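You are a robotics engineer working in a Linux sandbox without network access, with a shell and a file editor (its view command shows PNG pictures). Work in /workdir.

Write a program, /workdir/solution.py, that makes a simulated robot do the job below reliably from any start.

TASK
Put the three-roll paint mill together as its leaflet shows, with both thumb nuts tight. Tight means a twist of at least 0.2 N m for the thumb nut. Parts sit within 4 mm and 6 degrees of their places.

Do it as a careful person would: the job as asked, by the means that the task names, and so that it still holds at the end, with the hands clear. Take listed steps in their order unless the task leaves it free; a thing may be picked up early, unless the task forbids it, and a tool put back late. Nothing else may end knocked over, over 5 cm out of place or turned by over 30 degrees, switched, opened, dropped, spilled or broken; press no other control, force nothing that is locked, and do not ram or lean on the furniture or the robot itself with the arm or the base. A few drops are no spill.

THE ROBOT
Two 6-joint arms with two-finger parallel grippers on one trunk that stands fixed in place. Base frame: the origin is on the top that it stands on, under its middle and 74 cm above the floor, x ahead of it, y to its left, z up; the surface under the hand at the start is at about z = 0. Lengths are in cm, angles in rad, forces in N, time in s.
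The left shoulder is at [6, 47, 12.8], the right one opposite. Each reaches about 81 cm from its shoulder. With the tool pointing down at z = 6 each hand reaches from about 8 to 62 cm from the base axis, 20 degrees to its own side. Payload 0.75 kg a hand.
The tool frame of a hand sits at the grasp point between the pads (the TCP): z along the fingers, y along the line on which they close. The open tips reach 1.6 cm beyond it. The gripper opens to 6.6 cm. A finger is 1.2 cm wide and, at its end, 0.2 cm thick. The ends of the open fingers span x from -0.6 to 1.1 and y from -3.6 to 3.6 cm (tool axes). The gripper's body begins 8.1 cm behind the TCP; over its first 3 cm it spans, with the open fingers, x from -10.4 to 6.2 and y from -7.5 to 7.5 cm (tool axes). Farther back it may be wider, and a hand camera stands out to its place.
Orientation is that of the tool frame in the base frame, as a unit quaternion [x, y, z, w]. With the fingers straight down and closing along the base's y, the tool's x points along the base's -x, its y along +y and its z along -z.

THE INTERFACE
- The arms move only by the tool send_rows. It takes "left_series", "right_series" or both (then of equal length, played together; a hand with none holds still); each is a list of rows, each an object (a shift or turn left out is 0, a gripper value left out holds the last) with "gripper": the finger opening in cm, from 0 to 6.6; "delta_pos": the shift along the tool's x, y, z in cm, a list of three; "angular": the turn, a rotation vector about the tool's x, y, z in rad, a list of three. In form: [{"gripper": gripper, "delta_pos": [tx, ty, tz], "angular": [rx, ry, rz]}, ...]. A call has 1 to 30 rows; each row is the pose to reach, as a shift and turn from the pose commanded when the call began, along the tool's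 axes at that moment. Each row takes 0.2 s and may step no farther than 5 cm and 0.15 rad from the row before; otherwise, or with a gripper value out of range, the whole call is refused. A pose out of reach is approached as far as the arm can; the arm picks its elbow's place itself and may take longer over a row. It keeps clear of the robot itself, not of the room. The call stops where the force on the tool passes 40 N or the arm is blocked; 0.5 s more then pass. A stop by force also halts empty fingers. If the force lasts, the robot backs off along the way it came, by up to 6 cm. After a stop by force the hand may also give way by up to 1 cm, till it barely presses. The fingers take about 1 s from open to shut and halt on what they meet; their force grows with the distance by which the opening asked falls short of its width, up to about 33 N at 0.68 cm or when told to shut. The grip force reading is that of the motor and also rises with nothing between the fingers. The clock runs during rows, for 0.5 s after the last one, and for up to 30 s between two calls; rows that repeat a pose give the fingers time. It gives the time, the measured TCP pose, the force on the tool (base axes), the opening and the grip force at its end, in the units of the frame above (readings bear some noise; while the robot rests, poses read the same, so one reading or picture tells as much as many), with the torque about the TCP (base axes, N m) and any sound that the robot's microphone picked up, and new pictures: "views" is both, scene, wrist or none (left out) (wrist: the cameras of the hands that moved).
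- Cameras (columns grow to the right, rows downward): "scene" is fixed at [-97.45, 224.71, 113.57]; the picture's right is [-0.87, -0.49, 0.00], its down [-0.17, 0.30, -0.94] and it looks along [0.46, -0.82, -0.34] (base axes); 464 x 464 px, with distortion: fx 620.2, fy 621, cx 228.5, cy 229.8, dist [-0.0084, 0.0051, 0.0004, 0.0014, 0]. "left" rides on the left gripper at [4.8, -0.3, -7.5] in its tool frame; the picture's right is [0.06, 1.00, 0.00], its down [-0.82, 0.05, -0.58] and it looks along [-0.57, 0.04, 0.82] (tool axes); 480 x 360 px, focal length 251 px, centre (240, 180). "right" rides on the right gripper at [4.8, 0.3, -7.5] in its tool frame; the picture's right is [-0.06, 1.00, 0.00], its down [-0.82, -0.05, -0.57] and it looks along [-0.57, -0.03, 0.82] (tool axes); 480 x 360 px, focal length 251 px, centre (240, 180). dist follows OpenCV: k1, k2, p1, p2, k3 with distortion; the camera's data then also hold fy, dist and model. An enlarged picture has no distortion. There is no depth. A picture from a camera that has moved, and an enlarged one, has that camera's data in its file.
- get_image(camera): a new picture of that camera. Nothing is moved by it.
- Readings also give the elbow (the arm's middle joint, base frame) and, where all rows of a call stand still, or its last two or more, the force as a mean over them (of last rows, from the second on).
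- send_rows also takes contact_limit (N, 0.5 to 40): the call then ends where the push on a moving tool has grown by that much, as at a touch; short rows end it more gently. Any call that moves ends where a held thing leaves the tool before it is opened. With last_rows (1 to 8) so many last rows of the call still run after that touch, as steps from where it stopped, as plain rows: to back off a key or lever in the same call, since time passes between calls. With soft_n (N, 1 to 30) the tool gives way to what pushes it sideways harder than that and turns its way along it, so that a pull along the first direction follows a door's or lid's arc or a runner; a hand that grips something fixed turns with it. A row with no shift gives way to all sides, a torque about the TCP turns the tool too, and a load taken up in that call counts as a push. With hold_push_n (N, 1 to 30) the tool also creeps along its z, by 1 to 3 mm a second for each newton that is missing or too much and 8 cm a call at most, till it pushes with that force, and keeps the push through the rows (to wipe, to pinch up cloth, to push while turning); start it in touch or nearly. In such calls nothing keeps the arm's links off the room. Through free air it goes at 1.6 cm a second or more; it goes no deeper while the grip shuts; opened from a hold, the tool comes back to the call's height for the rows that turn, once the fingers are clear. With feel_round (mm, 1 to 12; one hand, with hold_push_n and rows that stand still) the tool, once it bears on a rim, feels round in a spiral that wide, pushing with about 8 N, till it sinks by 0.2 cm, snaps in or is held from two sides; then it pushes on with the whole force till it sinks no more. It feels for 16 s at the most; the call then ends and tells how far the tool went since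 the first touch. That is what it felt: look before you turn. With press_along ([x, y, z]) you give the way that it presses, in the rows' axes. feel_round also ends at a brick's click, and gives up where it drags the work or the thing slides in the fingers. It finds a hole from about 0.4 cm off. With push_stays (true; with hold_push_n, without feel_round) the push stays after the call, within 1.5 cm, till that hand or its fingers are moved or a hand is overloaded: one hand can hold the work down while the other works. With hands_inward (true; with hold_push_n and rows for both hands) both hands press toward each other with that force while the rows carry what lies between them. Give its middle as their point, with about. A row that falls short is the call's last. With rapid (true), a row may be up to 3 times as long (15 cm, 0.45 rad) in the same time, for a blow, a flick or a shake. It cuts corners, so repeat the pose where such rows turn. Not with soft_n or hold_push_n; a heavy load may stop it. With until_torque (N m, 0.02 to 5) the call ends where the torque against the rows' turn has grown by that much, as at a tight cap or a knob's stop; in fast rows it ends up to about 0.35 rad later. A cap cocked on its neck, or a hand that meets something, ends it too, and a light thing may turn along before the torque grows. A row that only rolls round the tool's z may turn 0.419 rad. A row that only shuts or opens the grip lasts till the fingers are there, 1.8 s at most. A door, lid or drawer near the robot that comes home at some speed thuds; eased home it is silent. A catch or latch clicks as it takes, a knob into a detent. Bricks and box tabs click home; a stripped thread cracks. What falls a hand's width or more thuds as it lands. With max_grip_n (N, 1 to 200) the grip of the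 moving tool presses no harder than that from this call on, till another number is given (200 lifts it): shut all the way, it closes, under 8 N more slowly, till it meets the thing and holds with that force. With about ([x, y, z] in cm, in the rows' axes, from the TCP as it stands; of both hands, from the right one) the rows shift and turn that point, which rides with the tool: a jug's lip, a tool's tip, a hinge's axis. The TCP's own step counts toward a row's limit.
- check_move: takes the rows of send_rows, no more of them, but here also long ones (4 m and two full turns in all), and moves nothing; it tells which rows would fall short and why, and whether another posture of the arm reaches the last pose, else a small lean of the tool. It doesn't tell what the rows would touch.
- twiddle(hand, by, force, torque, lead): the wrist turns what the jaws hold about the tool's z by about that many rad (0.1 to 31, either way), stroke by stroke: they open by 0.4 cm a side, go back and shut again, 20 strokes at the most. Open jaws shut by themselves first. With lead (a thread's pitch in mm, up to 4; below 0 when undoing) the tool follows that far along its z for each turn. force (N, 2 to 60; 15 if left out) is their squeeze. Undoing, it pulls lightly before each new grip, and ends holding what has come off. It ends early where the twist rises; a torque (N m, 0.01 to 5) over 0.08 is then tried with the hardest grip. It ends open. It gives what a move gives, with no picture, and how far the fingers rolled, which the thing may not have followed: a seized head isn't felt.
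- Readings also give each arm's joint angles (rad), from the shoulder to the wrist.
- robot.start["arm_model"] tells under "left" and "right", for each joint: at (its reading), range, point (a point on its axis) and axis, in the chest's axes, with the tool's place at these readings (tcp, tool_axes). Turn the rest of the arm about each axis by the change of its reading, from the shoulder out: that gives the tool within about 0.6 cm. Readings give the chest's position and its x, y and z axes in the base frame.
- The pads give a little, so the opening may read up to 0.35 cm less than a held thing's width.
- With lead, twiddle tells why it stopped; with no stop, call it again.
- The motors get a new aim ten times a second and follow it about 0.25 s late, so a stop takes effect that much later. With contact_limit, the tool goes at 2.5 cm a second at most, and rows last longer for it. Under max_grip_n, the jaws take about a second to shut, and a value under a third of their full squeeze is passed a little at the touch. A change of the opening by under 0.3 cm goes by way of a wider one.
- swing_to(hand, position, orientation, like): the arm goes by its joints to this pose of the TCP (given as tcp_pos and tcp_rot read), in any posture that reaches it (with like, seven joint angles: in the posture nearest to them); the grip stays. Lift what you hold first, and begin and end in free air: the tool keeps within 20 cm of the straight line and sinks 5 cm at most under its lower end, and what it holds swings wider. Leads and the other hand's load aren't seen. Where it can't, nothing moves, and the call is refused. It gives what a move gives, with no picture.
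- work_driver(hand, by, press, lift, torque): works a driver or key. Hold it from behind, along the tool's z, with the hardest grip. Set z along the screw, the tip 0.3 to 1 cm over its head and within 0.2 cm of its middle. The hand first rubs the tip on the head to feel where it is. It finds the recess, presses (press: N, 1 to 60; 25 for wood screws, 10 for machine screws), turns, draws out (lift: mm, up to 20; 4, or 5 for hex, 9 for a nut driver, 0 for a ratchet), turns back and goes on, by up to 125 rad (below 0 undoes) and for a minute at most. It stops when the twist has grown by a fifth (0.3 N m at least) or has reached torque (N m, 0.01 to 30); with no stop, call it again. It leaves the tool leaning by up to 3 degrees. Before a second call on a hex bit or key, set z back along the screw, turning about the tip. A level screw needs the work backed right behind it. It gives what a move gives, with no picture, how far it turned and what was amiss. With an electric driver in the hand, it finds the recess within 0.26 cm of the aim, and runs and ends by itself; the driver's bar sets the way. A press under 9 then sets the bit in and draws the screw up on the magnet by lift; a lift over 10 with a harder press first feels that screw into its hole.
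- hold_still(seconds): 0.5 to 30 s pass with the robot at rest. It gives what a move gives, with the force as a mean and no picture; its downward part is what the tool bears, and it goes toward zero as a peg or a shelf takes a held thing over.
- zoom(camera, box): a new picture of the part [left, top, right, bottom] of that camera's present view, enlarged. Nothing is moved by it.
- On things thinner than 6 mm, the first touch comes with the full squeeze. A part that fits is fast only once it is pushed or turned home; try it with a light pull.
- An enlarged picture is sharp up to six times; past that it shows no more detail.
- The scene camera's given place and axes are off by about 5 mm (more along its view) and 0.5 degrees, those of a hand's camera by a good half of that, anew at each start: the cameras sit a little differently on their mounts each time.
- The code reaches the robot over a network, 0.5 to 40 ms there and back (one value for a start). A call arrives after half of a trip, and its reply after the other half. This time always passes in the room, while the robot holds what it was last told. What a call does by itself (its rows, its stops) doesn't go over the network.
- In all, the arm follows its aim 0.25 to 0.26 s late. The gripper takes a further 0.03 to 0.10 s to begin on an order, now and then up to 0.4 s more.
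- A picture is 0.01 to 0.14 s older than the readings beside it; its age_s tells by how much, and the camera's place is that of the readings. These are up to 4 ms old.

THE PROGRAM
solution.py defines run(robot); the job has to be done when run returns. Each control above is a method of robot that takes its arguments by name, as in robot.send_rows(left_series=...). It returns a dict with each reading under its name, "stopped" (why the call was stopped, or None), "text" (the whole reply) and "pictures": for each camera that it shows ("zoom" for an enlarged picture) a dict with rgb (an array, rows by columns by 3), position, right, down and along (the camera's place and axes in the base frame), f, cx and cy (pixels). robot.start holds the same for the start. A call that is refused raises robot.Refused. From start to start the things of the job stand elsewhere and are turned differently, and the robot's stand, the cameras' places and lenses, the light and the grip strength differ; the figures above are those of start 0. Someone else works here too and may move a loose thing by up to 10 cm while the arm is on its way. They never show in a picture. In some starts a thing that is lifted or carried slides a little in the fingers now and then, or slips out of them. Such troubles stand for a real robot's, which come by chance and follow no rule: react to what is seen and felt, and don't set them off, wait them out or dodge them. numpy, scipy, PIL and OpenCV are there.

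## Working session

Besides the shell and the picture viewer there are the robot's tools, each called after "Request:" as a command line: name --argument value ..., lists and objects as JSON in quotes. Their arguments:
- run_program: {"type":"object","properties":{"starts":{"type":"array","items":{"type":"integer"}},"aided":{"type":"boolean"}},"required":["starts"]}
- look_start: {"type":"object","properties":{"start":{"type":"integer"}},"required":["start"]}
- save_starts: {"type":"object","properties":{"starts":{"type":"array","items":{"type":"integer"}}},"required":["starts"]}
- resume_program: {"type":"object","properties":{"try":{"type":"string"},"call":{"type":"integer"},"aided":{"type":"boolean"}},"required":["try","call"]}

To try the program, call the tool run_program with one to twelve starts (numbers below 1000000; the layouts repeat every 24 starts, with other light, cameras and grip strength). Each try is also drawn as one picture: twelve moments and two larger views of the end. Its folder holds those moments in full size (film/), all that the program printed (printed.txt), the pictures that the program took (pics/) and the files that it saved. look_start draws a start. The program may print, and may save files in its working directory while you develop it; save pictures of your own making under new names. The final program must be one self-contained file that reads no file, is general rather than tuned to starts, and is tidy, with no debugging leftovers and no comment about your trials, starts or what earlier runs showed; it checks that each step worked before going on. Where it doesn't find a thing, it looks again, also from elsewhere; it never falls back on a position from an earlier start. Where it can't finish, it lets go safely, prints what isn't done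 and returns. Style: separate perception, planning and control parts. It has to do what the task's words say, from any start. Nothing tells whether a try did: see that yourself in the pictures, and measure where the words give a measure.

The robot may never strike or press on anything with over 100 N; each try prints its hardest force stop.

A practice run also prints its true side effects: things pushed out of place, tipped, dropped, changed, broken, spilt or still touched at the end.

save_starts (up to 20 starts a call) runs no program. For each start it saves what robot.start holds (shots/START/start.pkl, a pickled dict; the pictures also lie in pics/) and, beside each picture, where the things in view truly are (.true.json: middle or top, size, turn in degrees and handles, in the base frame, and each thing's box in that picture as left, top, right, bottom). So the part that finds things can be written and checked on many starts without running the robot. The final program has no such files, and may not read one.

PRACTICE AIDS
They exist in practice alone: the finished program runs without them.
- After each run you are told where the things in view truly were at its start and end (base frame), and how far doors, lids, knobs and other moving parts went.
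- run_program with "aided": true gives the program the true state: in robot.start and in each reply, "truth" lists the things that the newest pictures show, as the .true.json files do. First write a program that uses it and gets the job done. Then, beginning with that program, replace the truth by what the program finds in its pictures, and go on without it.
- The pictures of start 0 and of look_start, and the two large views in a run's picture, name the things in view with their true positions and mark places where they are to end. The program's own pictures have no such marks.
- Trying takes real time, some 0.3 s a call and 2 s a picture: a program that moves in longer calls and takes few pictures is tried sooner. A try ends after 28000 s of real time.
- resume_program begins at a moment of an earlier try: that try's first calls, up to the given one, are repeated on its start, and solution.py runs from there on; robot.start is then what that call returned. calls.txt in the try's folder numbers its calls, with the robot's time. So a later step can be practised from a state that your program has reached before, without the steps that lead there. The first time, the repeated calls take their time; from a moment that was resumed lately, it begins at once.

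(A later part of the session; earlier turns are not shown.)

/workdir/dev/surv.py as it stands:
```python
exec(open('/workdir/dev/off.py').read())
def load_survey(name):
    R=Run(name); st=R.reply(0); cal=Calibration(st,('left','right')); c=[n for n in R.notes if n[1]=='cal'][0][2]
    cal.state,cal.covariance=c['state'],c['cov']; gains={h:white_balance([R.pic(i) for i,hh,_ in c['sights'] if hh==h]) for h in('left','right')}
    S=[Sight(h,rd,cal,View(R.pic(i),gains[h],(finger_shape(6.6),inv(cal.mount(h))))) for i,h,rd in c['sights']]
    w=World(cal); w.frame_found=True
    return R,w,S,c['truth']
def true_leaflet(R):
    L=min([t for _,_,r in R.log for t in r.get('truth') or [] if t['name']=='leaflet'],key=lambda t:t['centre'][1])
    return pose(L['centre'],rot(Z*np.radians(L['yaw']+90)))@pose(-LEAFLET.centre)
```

```bash
cd /workdir; cat src/da_search.py
```

```text
# ======================================================================================
# Perception: finding things on the bench
# ======================================================================================

CELL = 0.4


def blur(image, sigma):
    return cv2.GaussianBlur(image, (0, 0), sigma)


def ramp(values, low, high):
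    return np.clip((values - low) / (high - low), 0, 1)


def disc(radius):
    return cv2.getStructuringElement(cv2.MORPH_ELLIPSE, (2 * int(radius) + 1,) * 2)


def materials_of(view, pixels_per_cm):
    """For each of the materials up to PAPER, how much each pixel looks like it, from 0 to 1.

    Against the bench, sheet steel is a little bluer, and granite and paper are a little warmer."""
    soft = blur(view.raw, 1.1)
    tint, brightness = looks(soft)[..., 0], soft.mean(2)
    green = (2 * soft[..., 1] - soft[..., 0] - soft[..., 2]) / (soft.sum(2) + soft[..., 1] + 40)
    light, grain = looks(view.raw)[..., 1], max(1.0, pixels_per_cm / 9)
    rough = blur(cv2.medianBlur(np.abs(blur(light, 0.5 * grain) - blur(light, 1.5 * grain)), 5), grain)
    grey, lit, warm = ramp(np.abs(tint), 0.14, 0.09), ramp(brightness, 55, 85), ramp(tint, -0.12, -0.24)
    bench = ramp(np.abs(tint), 0.022, 0.012) * ramp(rough, 0.03, 0.015) * lit
    speckled = grey * lit * ramp(tint, 0.02, 0.005) * ramp(rough, 0.015, 0.035)
    return [bench, ramp(tint, 0.14, 0.26), warm * ramp(green, 0.01, 0.04),
            grey * ramp(tint, 0.014, 0.028) * ramp(brightness, 25, 45),
            cv2.morphologyEx(speckled, cv2.MORPH_OPEN, disc(0.8 * pixels_per_cm)), grey * ramp(brightness, 105, 70),
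            warm * ramp(green, 0.04, 0.01), 1 - bench]


class Sight:
    """The views of a hand's camera from one posture.  Its pose follows the calibration."""

    def __init__(self, hand, reading, calibration, view):
        self.hand, self.reading, self.calibration, self.views = hand, reading, calibration, [view]

    def camera(self, state=None):
        return self.calibration.camera(self.hand, self.reading, state)

    def placed(self, scene):
        """A scene in the camera's axes."""
        inward = inv(self.camera())
        return [(shape, inward @ place) for shape, place in scene]

    def materials(self):
        return materials_of(self.views[0], self.views[0].f / (self.camera()[2, 3] + 2))

    def agreement(self, shape, place, others):
        """How well the materials suit a shape at a pose in the camera, from -1 to 1, and the
        share of the shape that is in view.  Its main material must not go on beyond its outline."""
        view = self.views[0]
        corners = view.project(apply(place, shape.corners))
        low, high = corners.min(0) - 7, corners.max(0) + 7
        pixels = np.stack(np.meshgrid(*np.linspace(low, high, 44).T), -1)
        rays = view.rays(pixels).reshape(-1, 3)
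        depth, material = (a.reshape(44, 44) for a in cast_scene([(shape, place)], rays)[:2])
        other_depth = cast_scene(others, rays)[0].reshape(44, 44)
        shown = view.holds(pixels) & (depth < other_depth + 0.5)
        size = 1 + 2 * np.round(66 / (high - low)[::-1]).astype(int)
        inner = ndimage.minimum_filter(material, size) == ndimage.maximum_filter(material, size)
        parts = [read_at(self.materials[m], pixels)[shown & inner & (material == m)] for m in range(BLUE, STEEL)]
        weights = np.sqrt([len(part) for part in parts])
        fits = [2 * part.mean() - 1 if len(part) else 0 for part in parts]
        outside = view.holds(pixels) & inner & np.isinf(depth) & np.isinf(other_depth)
        outside &= ndimage.maximum_filter(np.isfinite(depth), 2 * size + 3)
        main = BLUE + weights.argmax()
        spill = (main != PAPER) * read_at(self.materials[main], pixels)[outside].sum() / (outside.sum() + 1)
        return (weights @ fits / (weights.sum() + 1e-9) - 2 * max(0, spill - 0.1),
                shown.sum() / max(1, np.isfinite(depth).sum()))


class Chart:
    """A part of the bench as several sights show it, seen from straight above.

    Only a thing's true height brings the sights into agreement, so drawings on the leaflet do
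    not pass for parts.  What the known `scene` hides or accounts for is left out."""

    def __init__(self, sights, area, scene, cell=CELL):
        self.cells = np.stack(np.meshgrid(*(np.arange(*span, cell) for span in area), indexing="ij"), -1)
        self.sights, self.layers = [], {}
        for sight in sights:
            rays = sight.views[0].rays(sight.views[0].grid(3))
            depth, material, _ = cast_scene(sight.placed(scene), rays.reshape(-1, 3))
            depth = cv2.erode(np.minimum(depth, 1e3).reshape(rays.shape[:2]).astype(np.float32), disc(1))
            self.sights.append((sight, depth, material.reshape(depth.shape)))

    def level(self, height):
        """For each sight: where it has the cells of a level, how steeply it looks down on them
        (0 where they are out of view), and how far behind them the known scene lies."""
        points = np.dstack([self.cells, np.full(self.cells.shape[:2], height)])
        for sight, depth, known in self.sights:
            view, inward = sight.views[0], inv(sight.camera())
            seen = apply(inward, points)
            pixels = view.project(seen)
            steepness = np.maximum(-unit(seen) @ inward[:3, 2], 0) * view.holds(pixels) * (seen[..., 2] > 5)
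            yield sight, known, pixels, steepness, read_at(depth, pixels / 3) - seen[..., 2]

    def layer(self, material, height):
        """The mean share of a material at a level.  It fades where no sight has a say."""
        if (material, height) not in self.layers:
            total, weight = 0, 0.02
            for sight, known, pixels, steepness, behind in self.level(height):
                due = cv2.dilate((known == material).astype(np.float32), disc(1))
                say = steepness ** 4 * (behind > -0.5)
                total = total + say * read_at(sight.materials[material], pixels) * (1 - read_at(due, pixels / 3))
                weight = weight + say
            self.layers[material, height] = (total / weight).astype(np.float32)
        return self.layers[material, height]

    def peaks(self, stencil, count, least=0.25):
        """The places where the chart is most like a stencil: pairs of likeness and pose."""
        scores = np.zeros((len(stencil.yaws), *self.cells.shape[:2]), np.float32)
        for key, (points, weights) in stencil.groups.items():
            for score, yaw in zip(scores, stencil.yaws):
                index = np.round(points @ rot(Z * yaw)[:2, :2].T / CELL).astype(int)
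                reach = np.abs(index).max(0)
                kernel = np.zeros(2 * reach + 1, np.float32)
                np.add.at(kernel, tuple((index + reach).T), weights)
                score += cv2.filter2D(self.layer(*key), -1, kernel, borderType=cv2.BORDER_CONSTANT)
        found = []
        while len(found) < count and scores.max() > least:
            k, i, j = np.unravel_index(scores.argmax(), scores.shape)
            found.append((scores[k, i, j], pose((*self.cells[i, j], 0), rot(Z * stencil.yaws[k])) @ stencil.rest))
            apart = np.linalg.norm(self.cells - self.cells[i, j], axis=2) > stencil.size
            scores[np.abs(wrap(stencil.yaws - stencil.yaws[k])) < 0.9] *= apart
        return found


def resting(shape, rotation=None):
    """The pose of a shape that is turned so and lies on the bench, with its middle over the origin."""
    place = pose(rotation=rotation) @ pose(-shape.centre)
    return shifted(place, -Z * apply(place, shape.corners)[:, 2].min())


class Stencil:
    """What a shape at rest shows from above: its materials at their heights, weighted so that a
    perfect match sums to 1, and a margin in which its main material has to end."""

    MARGIN = 1.2

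    def __init__(self, shape, rotation=None, lift=0.0, yaws=range(0, 360, 10)):
        self.rest = shifted(resting(shape, rotation), lift * Z)
        extent = np.abs(apply(self.rest, shape.corners)).max(0)
        self.yaws, self.size = np.array(yaws) * DEG, max(2.0, 0.7 * extent[:2].max())
        cells = np.stack(np.meshgrid(*(np.arange(-e, e, CELL / 2) for e in extent[:2] + self.MARGIN)), -1)
        eye, inward = Z * 1e4, inv(self.rest)
        rays = (np.dstack([cells, np.zeros(cells.shape[:2])]) - eye).reshape(-1, 3) @ inward[:3, :3].T
        depth, material = (a.reshape(cells.shape[:2]) for a in shape.cast(apply(inward, eye), rays)[:2])
        step = max(1.0, round(extent[2] / 5))
        height = np.round(eye[2] * (1 - np.minimum(depth, 1)) / step) * step
        roots = np.sqrt([(material == m).sum() * (TABLE < m < STEEL) for m in range(HOLE + 1)])
        distance, nearest = ndimage.distance_transform_edt(material != roots.argmax(), CELL / 2, return_indices=True)
        margin = (material == TABLE) & (distance > 0.3) & (distance < self.MARGIN)
        weights = ((roots > 0) / np.maximum(roots, 1))[material] / roots.sum() - 0.7 * margin / margin.sum()
        keys = np.dstack([np.where(margin, roots.argmax(), material), np.where(margin, height[tuple(nearest)], height)])
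        self.groups = {}
        for key in np.unique(keys[weights != 0], axis=0):
            chosen = (keys == key).all(2) & (weights != 0)
            self.groups[int(key[0]), key[1]] = cells[chosen], weights[chosen]


class Clutter:
    """Whatever else stands on the bench: the columns of space that no sight shows to be empty."""

    STEP, LOW, TOP = 0.8, 7, 24

    def __init__(self, sights, area, scene):
        chart = Chart(sights, area, scene, self.STEP)
        bare = {sight: cv2.erode(blur(sight.materials[TABLE], 1.0), disc(2)) for sight in sights}
        columns = [np.ones(chart.cells.shape[:2], bool)]
        for height in np.arange(self.STEP, self.TOP, self.STEP):
            empty, filled = 0, 0
            for sight, _, pixels, steepness, behind in chart.level(height):
                has_say, is_bare = (steepness > 0.4) & (behind > 500), read_at(bare[sight], pixels) > 0.5
                empty, filled = empty + (has_say & is_bare), filled + (has_say & ~is_bare)
            columns.append(columns[-1] & (filled >= 2) & (filled > 4 * empty))
        solid = np.dstack([columns[1], *columns[1:], np.zeros_like(columns[0])])
        solid[0, 0, 0] = True
        self.field = self.STEP * (ndimage.distance_transform_edt(~solid) - ndimage.distance_transform_edt(solid))
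        self.corner = np.append(chart.cells[0, 0], 0)

    def distance(self, points):
        """How far points are from the clutter.  Low down, shadows and the blur round known things
        swell it, so there it counts for less."""
        index = (points - self.corner) / self.STEP
        inner = index.clip(0, np.array(self.field.shape) - 1)
        distance = ndimage.map_coordinates(self.field, inner.T, order=1) + self.STEP * np.linalg.norm(index - inner, axis=1)
        return np.where(points[:, 2] < self.LOW, distance + 1.5, distance + 0.5)


class Finding:
    """Where a shape seems to be; merit runs from 0 to 1."""

    def __init__(self, merit, place):
        self.merit, self.place = merit, place

    def __gt__(self, other):
        return self.merit > other.merit


def examine(sights, shape, place, doubt, scene, most=3):
    """Fit a shape near a pose in the sights that show it best."""
    ranked = []
    for sight in sights:
        camera, view = sight.camera(), sight.views[0]
        centre = apply(inv(camera) @ place, shape.centre)
        if centre[2] > 5 and view.holds(view.project(apply(inv(camera) @ place, shape.corners))).mean() > 0.3:
            shown = sight.agreement(shape, inv(camera) @ place, sight.placed(scene))[1]
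            ranked.append((shown ** 2 * max(0.1, -unit(centre) @ camera[2, :3]) / np.linalg.norm(centre), sight))
    merits, places, weights = [], [], []
    for weight, sight in sorted(ranked, key=lambda entry: -entry[0])[:most]:
        camera, others = sight.camera(), sight.placed(scene)
        fit = seek_shape(shape, inv(camera) @ place, doubt, sight.views, others)
        agreement, shown = sight.agreement(shape, fit.place, others)
        merits.append(fit.score * max(agreement, 0) * min(1, 2 * shown))
        places.append(to_step(inv(place) @ camera @ fit.place))
        weights.append(weight + 1e-9)
    if not merits:
        return Finding(0.0, place)
    step = np.average(places, 0, np.multiply(weights, np.square(merits) + 1e-6))
    return Finding(np.average(merits, weights=weights), place @ to_pose(step))


class Pattern:
    """How to look for a shape: the merit that a finding needs, the ways in which the shape may
    rest, and how far it may be from these."""

    def __init__(self, shape, least, doubt, *stencils):
        self.shape, self.least, self.doubt = shape, least, doubt
        self.stencils = [Stencil(shape, **options) for options in stencils or [{}]]

    def examine(self, sights, place, scene):
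        return examine(sights, self.shape, place, turned_about_centre(self.doubt, self.shape, place), scene)

    def search(self, sights, area, scene, hints=(), count=6):
        """The best place for the shape in an area of the bench or at some hinted poses, or None."""
        chart = Chart(sights, area, scene)
        peaks = sorted((peak for s in self.stencils for peak in chart.peaks(s, count)), key=lambda peak: -peak[0])
        places = [place for likeness, place in peaks[:2 * count] if likeness > 0.6 * peaks[0][0]]
        best = Finding(0.0, None)
        for place in [*hints, *places]:
            best = max(best, self.examine(sights, place, scene))
        if best.merit > 0:
            best = max(best, self.examine(sights, best.place, scene))
        return best if best.merit > self.least else None


def turned_about_centre(doubt, shape, place):
    """A covariance given about a shape's middle and along the bench's axes, in the shape's own axes."""
    return carry(doubt, pose(shape.centre, place[:3, :3].T))


def around(point, reach):
    return [(middle - reach, middle + reach) for middle in point[:2]]


# Parts are sought in this order, so that a roll with more gears can't pass for one with fewer.
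ON_BENCH = spread((0.5, 0.5, 0.15), (1, 1, 5))
PATTERNS = {CRANK: Pattern(CRANK_ON_POST, 0.25, ON_BENCH),
            **{kind: Pattern(kind.shape, 0.15, spread(0.5, 5), {"lift": -0.3}, {"lift": 0.8}) for kind in ROLLS},
            **{kind: Pattern(kind.shape, 0.25, ON_BENCH) for kind in (CHUTE, HOPPER, COMB)},
            NUT: Pattern(NUT.shape, 0.4, ON_BENCH, {"yaws": [0]})}
FRAME_PATTERN = Pattern(FRAME, 0.3, spread(1.0, 5))
BOARD_PATTERN = Pattern(BOARD, 0.4, spread((2, 2, 0.3), (0.5, 1, 5)), *({"yaws": [yaw]} for yaw in (-7, 0, 7)))
```

```bash
cd /workdir; cat src/d_vision.py; ls runs | tail -20; grep -n -A60 "TAKE thumb" runs/034_start15/trace.txt | head -90
```

```text
# ======================================================================================
# Perception: fitting shapes to pictures
# ======================================================================================

# What each material looks like: its blueness (B - R) / (B + R), and its log brightness
# against the table's (nan where it varies too much to tell).
BLUENESS = np.array([0, 0.55, -0.65, 0.05, 0, 0, -0.42, 0, 0, np.nan])
BRIGHTNESS = np.array([0, -0.9, np.nan, -0.5, np.nan, -1.7, -0.6, np.nan, np.nan, np.nan])
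SHADING = 0.45
GLARING_BRASS = (250, 205, 70)  # stands in where a highlight has bleached brass to a pale yellow


class View:
    """One picture of a hand camera, white-balanced, with its lens.  `fingers` is their shape and
    pose in the camera: what they cover is left out."""

    def __init__(self, picture, gains=(1, 1, 1), fingers=None):
        self.picture, self.fingers = picture, fingers
        self.f, self.centre = picture["f"], np.array([picture["cx"] - 0.5, picture["cy"] - 0.5])
        self.raw = picture["rgb"].astype(np.float32) * np.array(gains, np.float32)
        glare = (picture["rgb"][..., :2].min(2) > 248) & (picture["rgb"][..., 2] < 248)
        self.raw[glare & (self.raw[..., 2] < 0.95 * self.raw[..., 1])] = GLARING_BRASS
        self.rgb = cv2.GaussianBlur(self.raw, (0, 0), 0.7)
        self.up = np.array([picture[axis][2] for axis in ("right", "down", "along")])
        self.clear = np.ones(self.rgb.shape[:2], np.uint8)
        for solid in fingers[0].solids if fingers else ():
            outline = cv2.convexHull(self.project(apply(fingers[1], solid.corners)).round().astype(np.int32))
            cv2.fillConvexPoly(self.clear, outline, 0)
        self.clear = cv2.erode(self.clear, np.ones((3, 3)), iterations=2 + int(self.f / 250), borderValue=0)

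    def project(self, points):
        return self.centre + self.f * points[..., :2] / np.maximum(points[..., 2:], 1e-3)

    def rays(self, pixels):
        return np.concatenate([(pixels - self.centre) / self.f, np.ones(pixels.shape[:-1] + (1,))], -1)

    def grid(self, stride):
        rows, columns = self.clear.shape
        return np.stack(np.meshgrid(np.arange(0, columns, stride), np.arange(0, rows, stride)), -1)

    def holds(self, pixels):
        index = np.clip(pixels + 0.5, 0, np.array(self.clear.shape[::-1]) - 1).astype(int)
        return self.clear[index[..., 1], index[..., 0]] > 0


def read_at(image, pixels):
    """Bilinear values of an image at a 2-D array of pixels."""
    return cv2.remap(image, pixels.astype(np.float32), None, cv2.INTER_LINEAR, borderMode=cv2.BORDER_REPLICATE)


def looks(rgb):
    """Blueness and log brightness, along the last axis."""
    red, blue = rgb[..., 0], rgb[..., 2]
    return np.stack([(blue - red) / (blue + red + 20), np.log((red + rgb[..., 1] + blue) / 3 + 8)], -1)


def cast_scene(scene, rays):
    """First hits of camera rays in a scene, which is a list of (shape, pose in the camera)."""
    depth, material, normal = np.full(len(rays), np.inf), np.full(len(rays), TABLE), np.zeros((len(rays), 3))
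    directions = unit(rays)
    for shape, place in scene:
        centre = apply(place, shape.centre)
        along = directions @ centre
        index = np.flatnonzero(centre @ centre - np.maximum(along, 0) ** 2 < shape.radius ** 2)
        if len(index):
            d, m, n = shape.cast(inv(place)[:3, 3], rays[index] @ place[:3, :3])
            nearer = d < depth[index]
            index = index[nearer]
            depth[index], material[index], normal[index] = d[nearer], m[nearer], n[nearer] @ place[:3, :3].T
    return depth, material, normal


class Edges:
    """The edges of a shape that a view should show, and the materials on their two sides."""

    def __init__(self, shape, place, view, others=(), spacing=4.0):
        rows = shape.edges(inv(place)[:3, 3])
        seen = apply(place, rows[:, :3])
        pixels = view.project(seen)
        along = view.project(seen + EDGE_STEP * rows[:, 3:6] @ place[:3, :3].T) - pixels
        length = np.linalg.norm(along, axis=1)
        usable = (seen[:, 2] > 2) & view.holds(pixels)
        turn = np.floor(np.cumsum(np.where(usable, np.minimum(length / spacing, 1), 0)))
        index = np.flatnonzero(usable & (np.diff(turn, prepend=0) > 0))
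        along = unit(along[index])
        pixels, normals, depth = pixels[index], np.column_stack([-along[:, 1], along[:, 0]]), seen[index, 2]

        rays = view.rays(pixels + np.array([-0.6, 0.6, -2.2, 2.2])[:, None, None] * normals).reshape(-1, 3)
        d, m, n = (a.reshape(4, len(index), *a.shape[1:]) for a in cast_scene([(shape, place), *others], rays))
        broad = (m[:2] == m[2:]).all(0)
        d, m, n = np.minimum(d[:2], 1e3), m[:2], n[:2]
        slack = 0.1 + 2.0 * np.sqrt(depth / view.f)
        own = np.abs(d - depth) < slack
        in_sight = own.any(0) & (d.min(0) > depth - slack)
        crease = (n[0] * n[1]).sum(1) < 0.8
        step = np.abs(d[0] - d[1]) > slack + 0.1
        keep = in_sight & broad & ((m[0] != m[1]) | crease | step) & (m != GRANITE).any(0)
        self.view, self.index = view, index[keep]
        self.points, self.normals, self.trust = rows[self.index, :3], normals[keep], rows[self.index, 6]
        self.pixels, m, n = pixels[keep], m[:, keep], n[:, keep]

        # The changes of tint, light and roughness that are due from one side to the other.
        shade = BRIGHTNESS[m] + SHADING * (n @ view.up - 1) * (m != TABLE)
        self.tint_due, self.light_due = (np.nan_to_num(a[1] - a[0])[:, None] for a in (BLUENESS[m], shade))
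        self.rough_due = ((m[1] == GRANITE) * 1.0 - (m[0] == GRANITE))[:, None]
        self.own_tint, self.open_side = BLUENESS[m][:, :, None], np.isin(m, (TABLE, HOLE))[:, :, None]
        self.taps = np.arange(-3, 4) if self.rough_due.any() else np.array([-3, 0, 3])
        self.tap_step = np.where(self.rough_due[:, 0] != 0, np.maximum(0.15 * view.f / depth[keep], 1.2), 0.5)

    def __len__(self):
        return len(self.points)

    def sample(self, pixels):
        """Mean colour and its scatter along each edge's direction (axis 0), at some pixels for each."""
        along = self.tap_step[:, None, None] * self.normals[:, None, ::-1] * [1, -1]
        colours = np.stack([read_at(self.view.rgb, pixels + k * along) for k in self.taps])
        return np.dstack([colours.mean(0), 3 * colours[..., 1].std(0) * np.abs(self.rough_due)])

    def likeness(self, before, after):
        """How well the samples on the two sides of a line suit each edge, from 0 to 1."""
        tint, light = np.moveaxis(looks(np.stack([before, after])), -1, 0)
        rough = np.stack([side[..., 3] / (3 * side[..., 1] + 25) + 0.02 for side in (before, after)])
        astray = np.where(self.open_side, 0, np.maximum(np.abs(tint - self.own_tint) - 0.12, 0))
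        tint, light = tint[1] - tint[0], light[1] - light[0]
        tinted = np.abs(self.tint_due) > 0.3
        by_tint = np.where(tinted, 2.2 * tint / np.where(tinted, self.tint_due, 1) - 0.2,
                           self.open_side.any(0) * (np.abs(tint) - 0.1) / 0.15)
        by_light = np.clip((np.abs(light) - 0.02) / 0.16, 0, 1) * np.where(
            light * np.sign(self.light_due) > 0, 1, np.clip(1.3 - 2 * np.abs(self.light_due), 0, 1))
        by_rough = 1.3 - 2 * (rough[0] / rough[1]) ** self.rough_due
        smooth_outside = np.clip(1.7 - 12 * np.where(self.rough_due > 0, rough[0], rough[1]), 0, 1)
        other_cue = np.where(tinted, 0, np.maximum(by_light * smooth_outside, by_rough))
        return np.clip(np.maximum(by_tint, other_cue), 0, 1) * np.exp(-(astray ** 2).sum(0) / 0.3 ** 2)

    def search(self, reach, count=4):
        """The best few places along each edge's normal where the picture has such an edge."""
        steps = np.arange(-reach - 2, reach + 3)
        line = self.pixels[:, None] + steps[:, None] * self.normals[:, None]
        samples = self.sample(line)
        slope = np.linalg.norm(samples[:, 2:] - samples[:, :-2], axis=2)
        left, middle, right = slope[:, :-2], slope[:, 1:-1], slope[:, 2:]
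        peak = (middle > left) & (middle >= right) & self.view.holds(line[:, 2:-2])
        quality = peak * self.likeness(samples[:, :-4], samples[:, 4:])
        quality *= 0.5 + 0.5 * middle / ((middle * (quality > 0.2)).max(1, keepdims=True) + 1e-6).clip(middle)
        offset = steps[2:-2] + 0.5 * (left - right) / np.minimum(left - 2 * middle + right, -1e-6)
        best = np.argsort(-quality, axis=1)[:, :count]
        self.quality = np.take_along_axis(quality, best, 1)
        self.offsets = np.where(self.quality > 0, np.take_along_axis(offset, best, 1), 0)

    def slide(self, reach, stride=2):
        """The best shift of all edges together, within reach pixels."""
        steps = np.arange(-reach, reach + 1, stride)
        shifts = np.stack(np.meshgrid(steps, steps), -1).reshape(-1, 2)
        middle, half = self.pixels[:, None] + shifts, stride * self.normals[:, None]
        likeness = self.likeness(self.sample(middle - half), self.sample(middle + half))
        return shifts[(self.trust @ (likeness * self.view.holds(middle))).argmax()]

    def jacobian(self, place):
        """How far each edge moves along its normal for a small step of the shape."""
        seen = apply(place, self.points)
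        pull = np.column_stack([self.normals, -(self.normals * seen[:, :2]).sum(1) / seen[:, 2]])
        pull = (pull * self.view.f / seen[:, 2:]) @ place[:3, :3]
        return np.hstack([pull, np.cross(self.points, pull)])


class Fit:
    """A shape's pose in the camera, its covariance, and the share of its edges that were found."""

    def __init__(self, place, covariance, score=0.0, count=0):
        self.place, self.covariance, self.score, self.count = place, covariance, score, count


EDGE_NOISE = 2.0


def fit_shape(shape, guess, covariance, views, others=(), start=None, reaches=(10, 5, 3)):
    """Pull a shape's edges onto those of the views.  guess and covariance are the prior."""
    place, prior = (guess if start is None else start), np.linalg.inv(covariance)
    result = Fit(place, covariance)
    for reach in reaches:
        edges = [e for e in (Edges(shape, place, view, others) for view in views) if len(e)]
        if sum(map(len, edges)) < 8:
            return Fit(place, covariance)
        for e in edges:
            e.search(reach)
        jacobian = np.vstack([e.jacobian(place) for e in edges])
        offsets, quality = np.vstack([e.offsets for e in edges]), np.vstack([e.quality for e in edges])
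        trust = np.concatenate([e.trust for e in edges])
        pull, step = prior @ to_step(inv(place) @ guess), np.zeros(6)
        for width in np.geomspace(0.6 * reach, max(0.6, 0.15 * reach), 8):
            vote = quality * np.exp(-0.5 * ((offsets - (jacobian @ step)[:, None]) / width) ** 2)
            total = vote.sum(1)
            weight = trust * total / (total + 0.15) / EDGE_NOISE ** 2
            aim = (vote * offsets).sum(1) / (total + 1e-9)
            information = prior + jacobian.T @ (weight[:, None] * jacobian)
            step = np.linalg.solve(information, pull + jacobian.T @ (weight * aim))
        found = (np.minimum(2 * quality, 1) * np.exp(-0.5 * ((offsets - (jacobian @ step)[:, None]) / 1.2) ** 4)).max(1)
        place = place @ to_pose(step)
        result = Fit(place, np.linalg.inv(information), found @ trust / trust.sum(), trust.sum())
    return result


def seek_shape(shape, guess, covariance, views, others=()):
    """fit_shape for a guess that may be far off: it also tries sliding the edges over the first view."""
    view, centre = views[0], apply(guess, shape.centre)
    doubt = carry(covariance, pose(-shape.centre))
    reach = 2.5 * view.f / np.linalg.norm(centre) * np.sqrt(np.linalg.eigvalsh(doubt[:3, :3]).max())
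    near = fit_shape(shape, guess, covariance, views, others, reaches=(7, 4, 3))
    edges = Edges(shape, guess, view, others if reach < 12 else (), spacing=6.0)
    if reach < 5 or len(edges) < 8:
        return near
    shift = edges.slide(2 * int(np.clip(reach / 2, 2, 18)))
    before, after = unit(view.rays(view.project(centre) + np.array([(0, 0), shift])))
    far = fit_shape(shape, guess, covariance, views, others, pose(rotation=rot(np.cross(before, after))) @ guess, (8, 5, 3))
    return far if far.score > near.score + 0.02 else near


def white_balance(pictures):
    """Gains that make the bench grey, from one camera's pictures: it fills most of the pale parts
    of them that lie near the robot."""
    pale = [np.ones((1, 3))]
    for picture in pictures:
        view = View(picture)
        colours = cv2.blur(view.raw, (5, 5))[::4, ::4].reshape(-1, 3)
        ground = meet_level(camera_pose(picture), view.rays(view.grid(4)), 0).reshape(-1, 3)
        pale.append(colours[(colours.min(1) > 90) & (colours.max(1) < 245) & (colours.min(1) > 0.7 * colours.max(1))
                            & (np.abs(ground[:, 0] - 24) < 22) & (np.abs(ground[:, 1]) < 60)])
    pale = np.vstack(pale)
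    return np.median(pale.mean(1, keepdims=True) / pale, axis=0)


def camera_pose(picture):
    u, _, vt = np.linalg.svd(np.column_stack([picture["right"], picture["down"], picture["along"]]))
    return pose(picture["position"], u @ vt)


def meet_level(camera, rays, height):
    """Where a camera's rays meet a level plane."""
    rays = rays @ camera[:3, :3].T
    return camera[:3, 3] + rays * (height - camera[2, 3]) / np.minimum(rays[..., 2:], -1e-3)
027_start1
028_start1
029_start1
030_start1
031_start0
031_start2
031_start5
031_start9
032_start0
033_start0
034_start0
034_start10
034_start15
034_start16
034_start2
034_start3
034_start4
034_start9
035_start16
035_start2
177:415 TAKE thumb nut right slant 0 at [0.  0.  0.3] open 4.5600000000000005 cost 0.4 out [[0.0, 0.0, 5.0]]
178-418    measure s0.73 n175 d[ 0.03 -0.04 -0.06] [-0.  0.  0.] a0.99 [ 34.83 -17.32   0.7 ] y-89 true [34.9, -17.4, 0.8] y93 t0
179-421    measure s0.66 n191 d[-0.01  0.05  0.07] [ 0.  -0.1  0. ] a0.99 [ 34.82 -17.26   0.77] y-89 true [34.9, -17.4, 0.8] y93 t0
180-428    held s0.77 n81 d[ 0.   -0.04 -0.06] [ 0.6  0.  -0. ] w 2.45 [ 34.57 -17.5    5.57] y-89 true [34.6, -17.6, 5.6] y93 t0
181-428  SEAT short 0.0
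182-431    held s0.82 n82 d[-0.    0.02 -0.01] [ 0.2 -0.1  0. ] w 2.45 [30.95  1.89 16.64] y30 true [30.9, 1.7, 16.5] y-147 t1
183-431    frame True s0.69 n130 d[0.23 0.11 0.04] [ 0.5 -0.1 -0.1]
184-434    held s0.79 n81 d[ 0.    0.01 -0.01] [-0.2 -0.1 -0. ] w 2.45 [31.23  1.65 12.75] y30 true [31.5, 1.5, 12.8] y-147 t1
185-434    frame True s0.82 n62 d[-0.03 -0.06  0.03] [-0.1  0.1  0. ]
186-436    held s0.81 n79 d[-0.    0.    0.01] [ 0.5 -0.   0. ] w 2.45 [31.11  1.6  13.36] y32 true [31.3, 1.4, 13.4] y-145 t1
187-436    frame True s0.76 n85 d[-0.02  0.05 -0.03] [ 0.1  0.  -0. ]
188-441    stroke h0.8 q6 -2.62 [0.08 0.03 0.97] w 2.41 T -0.14 [6.1, 13.5, 2.5]
189-442    stroke h0.2 q6 -2.62 [0.08 0.04 0.94] w 2.41 T 0.01 [3.3, 5.7, 11.0]
190-445    stroke h0.4 q6 2.62 [-0.06  0.14  0.79] w 2.38 T 0.1 [3.3, 4.9, 0.9]
191-455    stroke h0.7 q6 2.22 [ 0.1  -0.21  0.61] w 2.27 T 0.13 [6.3, 8.4, 3.2]
192-463    stroke h0.7 q6 2.22 [-0.09  0.03  0.65] w 2.27 T 0.14 [3.4, 6.9, -0.6]
193-471    stroke h0.7 q6 2.22 [-0.07  0.08  0.48] w 2.27 T 0.11 [4.9, 8.7, -3.0]
194-479    stroke h0.7 q6 2.21 [ 0.02 -0.08  0.7 ] w 2.27 T 0.11 [4.0, 10.8, 0.1]
195-487    stroke h0.7 q6 2.22 [-0.13  0.2   0.64] w 2.27 T 0.09 [8.1, 18.9, -0.1]
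196-495    stroke h0.7 q6 2.22 [-0.12  0.08  0.75] w 2.27 T 0.06 [5.9, 17.5, 0.5]
197-499    STOP stopped in row 2 (right hand): the force on the tool passed its limit at 40 N (the readings are from after the stop); the commanded pose is now the measured one [0.5, 1.1, -3.1]
198-499    NOTE stops so far 1, the hardest at 40 N
199-499    NOTE stopped in row 2 (right hand) the force on the tool passed its limit at 40 N (the readings are from after the stop); the
200-500    NOTE stops so far 1, the hardest at 40 N
201-500 >>> Trouble: the fingers read 0.0 cm, which is not the thumb nut
202-501    NOTE stops so far 1, the hardest at 40 N
203-502    NOTE stops so far 1, the hardest at 40 N
204-503    NOTE stops so far 1, the hardest at 40 N
205-504    NOTE stops so far 1, the hardest at 40 N
206-505    NOTE stops so far 1, the hardest at 40 N
207-506    NOTE stops so far 1, the hardest at 40 N
208-507    NOTE stops so far 1, the hardest at 40 N
209-508    NOTE stops so far 1, the hardest at 40 N
210-509    NOTE stops so far 1, the hardest at 40 N
211-512    NOTE stops so far 1, the hardest at 40 N
212-514   refind thumb nut False m0.00 [33.68  1.19 11.55] y26 moved 0.0 true [31.3, 1.6, 11.4] y-43 t0
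213-515    NOTE stops so far 1, the hardest at 40 N
214-516    NOTE stops so far 1, the hardest at 40 N
215-518   refind thumb nut False m0.00 [33.68  1.19 11.55] y26 moved 0.0 true [31.3, 1.6, 11.4] y-43 t0
216-519    NOTE stops so far 1, the hardest at 40 N
217-520    NOTE stops so far 1, the hardest at 40 N
218-522   refind thumb nut True m0.78 [31.08  1.88 11.37] y26 moved 2.7 true [31.3, 1.6, 11.4] y-43 t0
219:522 TAKE thumb nut left slant 1 at [0.  0.  0.3] open 4.5600000000000005 cost 0.0 out [[0.0, 0.0, 5.0]]
220-523    NOTE stops so far 1, the hardest at 40 N
221-525    measure s0.68 n180 d[-0.21 -0.16  0.05] [0.1 0.1 0. ] a0.99 [31.31  1.77 11.42] y26 true [31.3, 1.6, 11.4] y-43 t0
222-526    NOTE stops so far 1, the hardest at 40 N
223-527    NOTE stops so far 1, the hardest at 40 N
224-528    NOTE stops so far 1, the hardest at 40 N
225-530    measure s0.65 n198 d[-0.    0.1  -0.04] [ 0.   0.2 -0.1] a0.98 [31.22  1.72 11.38] y26 true [31.3, 1.6, 11.4] y-43 t0
226-531    NOTE stops so far 1, the hardest at 40 N
227-532    NOTE stops so far 1, the hardest at 40 N
228-533    NOTE stops so far 1, the hardest at 40 N
229-534    NOTE stops so far 1, the hardest at 40 N
230-535    NOTE stops so far 1, the hardest at 40 N
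231-536    NOTE stops so far 1, the hardest at 40 N
232-537    NOTE stops so far 1, the hardest at 40 N
233-538    NOTE stops so far 1, the hardest at 40 N
234-539    NOTE stops so far 1, the hardest at 40 N
235-540    STOP stopped in row 8 (left hand): the held thing left the tool; the commanded pose is now the measured one [3.0, -6.6, 3.0]
236-540    NOTE stops so far 1, the hardest at 40 N
237-540    NOTE stopped in row 8 (left hand) the held thing left the tool; the commanded pose is now the measured one
238-540 >>> Trouble: the fingers read 0.0 cm, which is not the thumb nut
239-541    NOTE stops so far 1, the hardest at 40 N
240-542    NOTE stops so far 1, the hardest at 40 N
241-543    NOTE stops so far 1, the hardest at 40 N
242-544    NOTE stops so far 1, the hardest at 40 N
243-545    NOTE stops so far 1, the hardest at 40 N
244-546    NOTE stops so far 1, the hardest at 40 N
245-547    NOTE stops so far 1, the hardest at 40 N
246-550    NOTE stops so far 1, the hardest at 40 N
247-552   refind thumb nut False m0.00 [31.41  1.69 14.74] y26 moved 0.0 true [31.3, 1.6, 11.4] y-26 t0
248-553    NOTE stops so far 1, the hardest at 40 N
249-554    NOTE stops so far 1, the hardest at 40 N
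250-556   refind thumb nut False m0.00 [31.41  1.69 14.74] y26 moved 0.0 true [31.3, 1.6, 11.4] y-26 t0
251-557    NOTE stops so far 1, the hardest at 40 N
252-559   refind thumb nut False m0.00 [31.41  1.69 14.74] y26 moved 0.0 true [31.3, 1.6, 11.4] y-26 t0
253-559 >>> Trouble: the thumb nut is not where it was
254-560    NOTE stops so far 1, the hardest at 40 N
255-561    NOTE stops so far 1, the hardest at 40 N
256-561 >>> f(self,*a,**k)
257-  File "solution.py", line 2155, in mount
258-    self.locate(self.nearest_arm(thing.centre), thing)
259-    ~~~~~~~~~~~^^^^^^^^^^^^^^^^^^^^^^^^^^^^^^^^^^^^^^^
260-  File "solution.py", line 1816, in locate
261-    raise Trouble("the %s is not where it was" % thing.kind.name)
262-<run_path>.Trouble: the thumb nut is not where it was
263-
264-561 >>> cpu 397
```

```bash
cd /workdir; grep -h "STOP" runs/034*/trace.txt | cut -c1-150 | sed 's/^[0-9]* *//; s/row [0-9]*/row N/' | sort | uniq -c; grep -n -A48 "TAKE black" runs/034_start16/trace.txt | cut -c1-170 | grep -v NOTE | head -70; cat dev/off.py dev/plan_all.py
```

```text
      1 STOP stopped in row N (left hand): the held thing left the tool; the commanded pose is now the measured one [3.0, -6.6, 3.0]
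      1 STOP stopped in row N (right hand): the force on the tool passed its limit at 40 N (the readings are from after the stop); the commanded pose i
      1 STOP stopped in row N (right hand): the force on the tool passed its limit at 43 N (the readings are from after the stop); the commanded pose is
      1 STOP stopped in row N (right hand): the held thing left the tool; the commanded pose is now the measured one [-1.3, 0.0, -0.7]
      1 STOP stopped in row N (right hand): the held thing left the tool; the commanded pose is now the measured one [-1.5, -6.2, -1.9]
      1 STOP stopped in row N (right hand): the held thing left the tool; the commanded pose is now the measured one [0.2, 2.6, 2.5]
      1 STOP stopped in row N (right hand): the held thing left the tool; the commanded pose is now the measured one [0.2, 3.2, 0.1]
      1 STOP stopped in row N (right hand): the torque grew by the amount asked; the commanded pose is now the measured one [-1.8, -2.7, 0.2]
      1 STOP stopped in row N (right hand): the torque grew by the amount asked; the commanded pose is now the measured one [0.3, -0.6, 0.1]
      1 STOP stopped in row N (right hand): the torque grew by the amount asked; the commanded pose is now the measured one [0.9, 3.8, 2.5]
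      1 STOP stopped in row N (right hand): the torque grew by the amount asked; the commanded pose is now the measured one [1.9, 3.1, 3.1]
      1 STOP stopped in row N (right hand): the torque grew by the amount asked; the commanded pose is now the measured one [3.4, 6.6, 4.0]
85:248 TAKE black-gear roll left slant 0 at [ 0.   0.3 -0.7] open 5.4 cost 0.3 out [[0.0, 0.0, 5.0]]
86-252    measure s0.63 n455 d[-0.01  0.09 -0.04] [ 0.8  0.  -0.3] a0.56 [42.07 17.48  3.31] y-90 true [42.1, 17.8, 3.4] y-90 t0
87-258    measure s0.63 n416 d[ 0.01 -0.07  0.1 ] [-0.5 -0.   0. ] a0.21 [42.08 17.41  3.4 ] y-90 true [42.1, 17.8, 3.4] y-90 t0
88-265    held s0.57 n190 d[-0.03 -0.06 -0.05] [-0.6 -0.   0. ] w 3.93 [41.91 17.83  7.4 ] y-90 true [41.9, 18.2, 7.5] y-90 t1
89-265  SEAT short 0.3
90-268    held s0.51 n169 d[0.03 0.03 0.06] [ 1.   0.  -0.4] w 3.93 [28.88 -3.63 21.35] y-91 true [29.1, -3.5, 21.4] y-90 t30
91-268    frame True s0.64 n123 d[ 0.08  0.02 -0.09] [0.  0.  0.1]
92-271    held s0.59 n153 d[-0.02 -0.    0.  ] [-0.1 -0.   0.2] w 3.93 [28.95 -3.69 13.36] y-90 true [29.3, -3.5, 13.3] y-90 t30
93-271    frame True s0.67 n151 d[-0.09 -0.01  0.16] [-0.  -0.3  0. ]
94-274     push [0.   0.   5.74] -> [ 0.16 -0.08  6.24] [-0.7, 2.1, -2.5]
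95-276     rub [-0.1   0.05  5.61] -> [ 0.1  -0.03  5.76] [3.7, -11.9, -3.3]
96-277    held s0.57 n141 d[ 0. -0. -0.] [-0.1  0.  -0. ] w 3.93 [29.09 -3.66 12.92] y-90 true [29.2, -3.5, 13.0] y-90 t30
97-278     push [ 0.1  -0.04  5.21] -> [ 0.07 -0.22  5.81] [1.0, -1.7, 1.2]
98-280     rub [0.12 0.07 5.18] -> [ 0.26 -0.04  5.35] [5.0, -14.7, -3.8]
99-281    held s0.55 n143 d[-0.    0.   -0.01] [-0.1 -0.  -0. ] w 3.93 [29.25 -3.66 12.5 ] y-90 true [29.4, -3.5, 12.5] y-90 t30
100-282     push [ 0.26 -0.04  4.8 ] -> [ 0.68 -0.02  5.21] [-0.6, -0.3, -2.1]
101-283     push [ 0.   -0.05  4.66] -> [ 0.14 -0.11  5.1 ] [0.3, -1.0, -0.9]
102-285     rub [ 0.07 -0.01  4.47] -> [ 0.18 -0.22  4.59] [4.5, -14.7, -2.1]
103-286    held s0.53 n156 d[-0.01 -0.01 -0.02] [-0.3 -0.  -0. ] w 3.93 [29.18 -3.86 11.73] y-90 true [29.3, -3.7, 11.8] y-90 t30
104-287     push [ 0.18 -0.23  4.02] -> [ 0.09 -0.34  4.58] [-3.0, 13.0, -5.1]
105-289     rub [ 0.24 -0.17  3.95] -> [ 0.6  -0.44  4.5 ] [4.2, -13.4, -1.7]
106-291     rub [-0.01 -0.05  3.79] -> [ 0.08 -0.16  4.12] [4.5, -13.7, -2.5]
107-292    held s0.49 n166 d[-0.01 -0.08 -0.02] [-1.4 -0.  -0.4] w 3.93 [29.08 -3.87 11.26] y-90 true [29.3, -3.6, 11.4] y-91 t30
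108-293     push [ 0.08 -0.24  3.56] -> [ 0.14 -0.21  4.07] [-3.5, 13.3, -4.9]
109-295     rub [ 0.04 -0.26  3.44] -> [ 0.46 -0.22  3.5 ] [4.3, -15.5, -2.0]
110-296    held s0.47 n152 d[0.02 0.01 0.09] [0.3 0.  0. ] w 3.93 [29.43 -3.84 10.74] y-90 true [29.6, -3.6, 10.7] y-90 t30
111-297     push [ 0.44 -0.22  3.03] -> [ 0.64 -0.22  3.42] [2.0, -13.4, -2.0]
112-298     push [ 0.32 -0.21  2.87] -> [ 0.65 -0.24  3.34] [1.8, -4.1, -3.6]
113-300     rub [ 0.19 -0.19  2.71] -> [ 0.42 -0.26  3.04] [3.3, -12.9, -0.5]
114-301    held s0.24 n74 d[ 0.06  0.17 -0.31] [ 1.3  0.6 -7.2] w 3.93 [29.55 -3.17  9.79] y-86 true [29.6, -3.6, 10.2] y-90 t30
115-301 >>> Trouble: a move leads out of the left arm's reach
116-302     push [0.51 0.48 5.79] -> [0.57 0.54 5.59] [0.6, -1.6, -7.1]
117-302  SET DOWN [12.   -0.55  2.  ]
118-304    held s0.29 n193 d[-0.42 -0.53  1.26] [-10.4   0.4   0.1] w 3.93 [12.54  0.09  8.2 ] y-93 true [12.6, -1.1, 7.9] y-92 t16
119-305     push [-16.99   3.62  -3.16] -> [-16.83   3.46  -3.12] [0.9, -12.1, -5.2]
120-306     push [0.   0.   1.14] -> [-0.   -0.06  1.49] [0.6, -1.8, -1.5]
121-307     push [0.   0.03 0.59] -> [-0.01  0.02  0.95] [-0.1, 0.3, -0.4]
122-308     push [0.01 0.02 0.05] -> [-0.01  0.04  0.37] [-0.6, 6.3, -2.3]
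123-309     push [ 0.01 -0.   -0.53] -> [ 0.02 -0.15  0.12] [0.3, -1.2, 1.5]
124-310     push [ 0.    0.09 -0.78] -> [ 0.04 -0.17 -0.04] [1.0, -4.1, 2.2]
125-324   refind black-gear roll True m0.51 [12.14 -1.62  2.07] y-90 moved 1.5 true [12.4, -1.4, 2.0] y-90 t6
126-324   neighbour bearing comb False m0.00 [ 17.45 -14.26   1.85] y-81 moved 0.0 true [17.9, -14.1, 1.9] y-81 t0
127:324 TAKE black-gear roll right slant 0 at [ 0.   0.3 -0.7] open 6.0 cost 0.0 out [[0.0, 0.0, 5.0]]
128-327    measure s0.69 n349 d[-0.   -0.18 -0.03] [ 1.1  0.  -0.2] a0.17 [12.14 -1.8   2.04] y-90 true [12.4, -1.4, 2.0] y-90 t6
129-333    measure s0.64 n353 d[ 0.1   0.04 -0.03] [-0.3  0.  -0. ] a-0.20 [12.24 -1.77  2.02] y-90 true [12.4, -1.4, 2.0] y-90 t6
130-342    held s0.68 n132 d[-0.04  0.19 -0.24] [ 0.9 -0.  -0. ] w 3.93 [12.25 -2.06  6.15] y-90 true [12.5, -1.8, 6.3] y-90 t7
131-342  SEAT short 0.3
132-344    held s0.54 n131 d[-0.03 -0.25  0.02] [-0.5  0.  -0.1] w 3.93 [28.75 -3.78 20.93] y-90 true [28.9, -3.2, 21.1] y-90 t22
133-344    frame True s0.70 n142 d[ 0.05 -0.08 -0.16] [-0.2  0.1 -0.2]
134-347    held s0.60 n98 d[ 0.   -0.07  0.03] [ 0.1 -0.   0.1] w 3.93 [29.06 -3.7  13.46] y-91 true [29.3, -3.1, 13.4] y-90 t23
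135-347    frame True s0.54 n141 d[-0.02  0.06 -0.13] [ 0.1  0.1 -0.2]
136-350     push [0.   0.   5.64] -> [-0.05  0.14  5.79] [0.2, -1.7, -1.8]
137-351     push [ 0.03 -0.08  5.24] -> [0.01 0.   5.29] [-0.7, -1.4, -2.4]
138-352     push [ 0.03 -0.09  4.74] -> [ 0.16 -0.07  5.  ] [0.8, 0.5, -0.9]
139-353     push [-0.07 -0.04  4.45] -> [-0.13  0.1   4.71] [0.9, 1.0, -0.4]
140-354     push [ 0.01 -0.1   4.16] -> [0.07 0.11 4.54] [-1.3, -5.9, 0.7]
141-355     push [-0.03 -0.17  3.99] -> [0.07 0.07 4.54] [0.7, 2.4, 2.8]
142-357     rub [-0.07 -0.21  3.91] -> [ 0.18 -0.3   4.33] [-0.5, -8.9, -0.6]
143-358    held s0.66 n113 d[0.01 0.   0.07] [ 3.7  0.  -0.1] w 3.93 [29.14 -3.93 11.57] y-91 true [29.4, -3.2, 11.4] y-89 t24
144-359     push [ 0.17 -0.3   3.83] -> [ 0.12 -0.18  4.36] [-2.8, -9.5, 1.1]
145-361     rub [ 0.2  -0.37  3.73] -> [ 0.23 -0.36  4.11] [-1.8, -8.5, -0.4]
146-362    held s0.49 n122 d[0.01 0.01 0.04] [2.9 0.  0.7] w 3.93 [29.2  -3.98 11.32] y-90 true [29.5, -3.3, 11.2] y-87 t25
147-363     push [ 0.24 -0.35  3.59] -> [ 0.21 -0.29  4.15] [-3.7, -9.0, 1.3]
148-365     rub [ 0.25 -0.4   3.52] -> [ 0.19 -0.27  4.14] [-0.6, -3.4, 1.7]
149-367     rub [ 0.28 -0.45  3.43] -> [ 0.19 -0.34  4.13] [-2.3, -8.8, 1.1]
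150-369     rub [ 0.31 -0.46  3.34] -> [ 0.18 -0.35  3.35] [-2.1, -8.8, -4.1]
151-370    held s0.53 n110 d[-0.01  0.01  0.04] [-1.7  0.  -0.3] w 3.93 [29.13 -3.97 10.54] y-91 true [29.4, -3.3, 10.3] y-90 t24
152-371     push [ 0.14 -0.35  2.84] -> [ 0.15 -0.31  2.95] [0.5, 6.1, -1.0]
153-372     push [ 0.13 -0.36  2.4 ] -> [ 0.11 -0.33  2.78] [-4.3, -5.3, 3.8]
154-373     push [ 0.15 -0.37  2.23] -> [ 0.11 -0.33  2.79] [-3.4, -3.1, 5.6]
import glob,pickle,json,sys,os,time
for _f in sorted(glob.glob('/workdir/src/*.py'))+['/workdir/dev/rec.py']: exec(compile(open(_f).read(),_f,'exec'))
from PIL import Image
class Run:
    def __init__(s,name):
        s.dir=f"/workdir/runs/{name}"; s.log,s.notes=pickle.load(open(s.dir+'/log.pkl','rb'))
        s.files=sorted(glob.glob(s.dir+'/pics/*.png'),key=lambda f:int(os.path.basename(f).split('_')[0]))
        s.files=s.files[len(s.log[0][2]['pictures']):]
        s.index={}; k=0
        for i,(n,kw,r) in enumerate(s.log):
            if i==0: continue
            for c in sorted(r['pictures']): s.index[i,c]=s.files[k] if k<len(s.files) else None; k+=1
    def pic(s,i):
        c,p=list(s.log[i][2]['pictures'].items())[0]; return dict(p,rgb=np.array(Image.open(s.index[i,c]).convert('RGB')))
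    def reply(s,i):
        r=dict(s.log[i][2]); r['pictures']={c:dict(p,rgb=np.array(Image.open(s.index[i,c] if i else f'{s.dir}/pics/000_{c}.png').convert('RGB'))) for c,p in r['pictures'].items()}; return r
    def truth(s,i,name): return [(t['centre'],t['yaw'],t['tilt']) for t in s.log[i][2].get('truth') or [] if name in t['name']]
def draw(view,items,others=(),scale=1,rot180=True):
    im=np.clip(view.raw,0,255).astype(np.uint8)
    if scale!=1: im=cv2.resize(im,None,fx=scale,fy=scale,interpolation=cv2.INTER_CUBIC)
    for k,(shape,place) in enumerate(items):
        e=Edges(shape,place,view,list(others)+[x for j,x in enumerate(items) if j!=k])
        if not len(e): continue
        e.search(3)
        ok=((e.quality>0.3)&(np.abs(e.offsets)<1.3)).any(1)
        for p,o in zip(e.pixels,ok):
            cv2.circle(im,tuple(int(round(v)) for v in ((p+0.5)*scale-0.5)*8),8,(0,255,0) if o else (255,0,0),-1,cv2.LINE_AA,3)
    return np.ascontiguousarray(im[::-1,::-1]) if rot180 else im
def save(ims,cols,out='/tmp/m0.png',scale=1):
    h=max(i.shape[0] for i in ims); w=max(i.shape[1] for i in ims); rows=(len(ims)+cols-1)//cols
    M=np.zeros((rows*h,cols*w,3),np.uint8)
    for k,i in enumerate(ims): M[k//cols*h:k//cols*h+i.shape[0],k%cols*w:k%cols*w+i.shape[1]]=i
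    if scale!=1: M=cv2.resize(M,None,fx=scale,fy=scale,interpolation=cv2.INTER_AREA)
    Image.fromarray(M).save(out)
def show(R,calls,cols=3,scale=1):
    ims=[]
    for i in calls:
        im=np.ascontiguousarray(R.pic(i)['rgb'][::-1,::-1]); cv2.putText(im,str(i),(5,20),0,0.7,(255,0,0),2); ims.append(im)
    save(ims,cols,scale=scale)
KINDS={k.name:k for k in LEAFLET_ORDER}
class Fake: pass
def offline(path):
    d=pickle.load(open('/workdir/runs/'+path+'.pkl','rb')); robot=Fake(); robot.start=d['start']; c=Job(robot); w=c.world
    c.calibration.state,c.calibration.covariance=d['state'],d['cov']; w.post=d['post']; w.frame_found=True; w.leaflet=d['leaf']; w.clutter=Clutter.__new__(Clutter); w.clutter.__dict__=d['clutter']
    for n,p,s in d['things']:
        t=Thing(KINDS[n],p); t.seat=s; w.things.append(t)
    for a,(sl,rep,g) in zip(c.arms,d['arms']): a.slack=sl; a.read(rep); a.gains=g
    return c
def armat(R,c,i):
    hand=R.log[i][1]['camera']; arm=c.left if hand=='left' else c.right
    while hand+'_joint angles' not in R.log[i][2]: i-=1
    arm.read(R.log[i][2]); return arm
def fits(R,calls,tags=None,cols=3,base=0,scale=1):
    ims=[]; shapes={k.name:k.shape for k in LEAFLET_ORDER}; shapes.update(frame=FRAME,post=POST)
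    for c in calls:
        for i,t,n in R.notes:
            if t=='fit' and i+base==c and (tags is None or n['tag2'] in tags):
                v=View(R.pic(n['call']),n['gains'],(finger_shape(round(n['opening'],1)),inv(n['mount'])))
                im=draw(v,[(shapes[n['shape']],n['place'])],[(shapes[a],p) for a,p in n['others']],scale=scale); cv2.putText(im,'%d %s'%(c,n['tag2']),(5,20),0,0.7,(255,255,0),2); ims.append(im)
    save(ims,cols)
exec(open('/workdir/dev/surv.py').read())
class R0:
    def __init__(s,st): s.start=st
def surveyed(n):
    f=f'/tmp/w{n}.pkl'; R,w,S,T=load_survey('025_start'+n); c=Cell(R0(R.reply(0))); c.calibration.state=w.calibration.state; w=c.world; w.frame_found=True
    if not os.path.exists(f):
        c.survey(S); pickle.dump(([(t.kind.name,t.place) for t in w.things],w.post,w.leaflet,w.clutter.__dict__),open(f,'wb'))
    th,w.post,w.leaflet,cd=pickle.load(open(f,'rb')); w.things=[Thing(KINDS[k],p) for k,p in th]; w.clutter=Clutter.__new__(Clutter); w.clutter.__dict__=cd
    return c,w,T
def desc(w,th,tr):
    t=tr.take; tool=th.place@t.grip.tool; P=apply(tool,hand_points(round(t.opening,1))); cd=w.clutter.distance(P).min()
    return '%s%d/%d%s%s%s%s'%(t.arm.hand[0],np.degrees(slant(tool)),np.degrees(slant((tr.seat if tr.seat is not None else tr.place)@t.grip.tool)),'s%.1f'%tr.short if tr.short else '','' if t.cost<0.1 else '!%.1f'%t.cost,'c%.1f'%cd if cd<0.6 else '','w' if len(t.way_out)>1 and th.kind is not CRANK else '')
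if __name__=='__main__' and 'plan_all' in sys.argv[0]:
  for n in sys.argv[1:]:
    c,w,T=surveyed(n); out=[]; t0=time.time()
    for th in w.loose():
        if on_frame(w,th):
            tr=plan_relay(w,c.arms,th,th.kind.seats[0])
            if tr is None:
                tr=plan_slide(w,c.arms,th); out.append('SLIDE:'+(desc(w,th,tr)+str((tr.place-th.place)[:2,3].round(1))+'%d'%((heading(tr.place)-heading(th.place))/DEG) if tr else 'NONE'))
                if tr: th.place=tr.place; tr=plan_relay(w,c.arms,th,th.kind.seats[0])
            out.append('CLEAR:'+(desc(w,th,tr)+str(tr.place[:2,3].round()) if tr else 'NONE'))
            if tr: th.place=tr.place
    for k in LEAFLET_ORDER:
        for seat in k.seats:
            ths=w.loose(k); trs=[(plan_transfer(w,c.arms,th,seat),th) for th in ths]; trs=[x for x in trs if x[0]] or trs
            tr,th=trs[0]
            if tr is None:
                tr=plan_relay(w,c.arms,th,seat)
                if tr is None: out.append('NONE:%s%s'%(k.name,th.place[:2,3].round())); th.seat=seat; continue
                out.append('RELAY:'+k.name[:5]+desc(w,th,tr)+str(tr.place[:2,3].round())); th.place=tr.place; tr=plan_transfer(w,c.arms,th,seat)
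            out.append(desc(w,th,tr)); th.seat=tr.seat
    print(n,' '.join(out),'%.0fs'%(time.time()-t0),flush=True)
```

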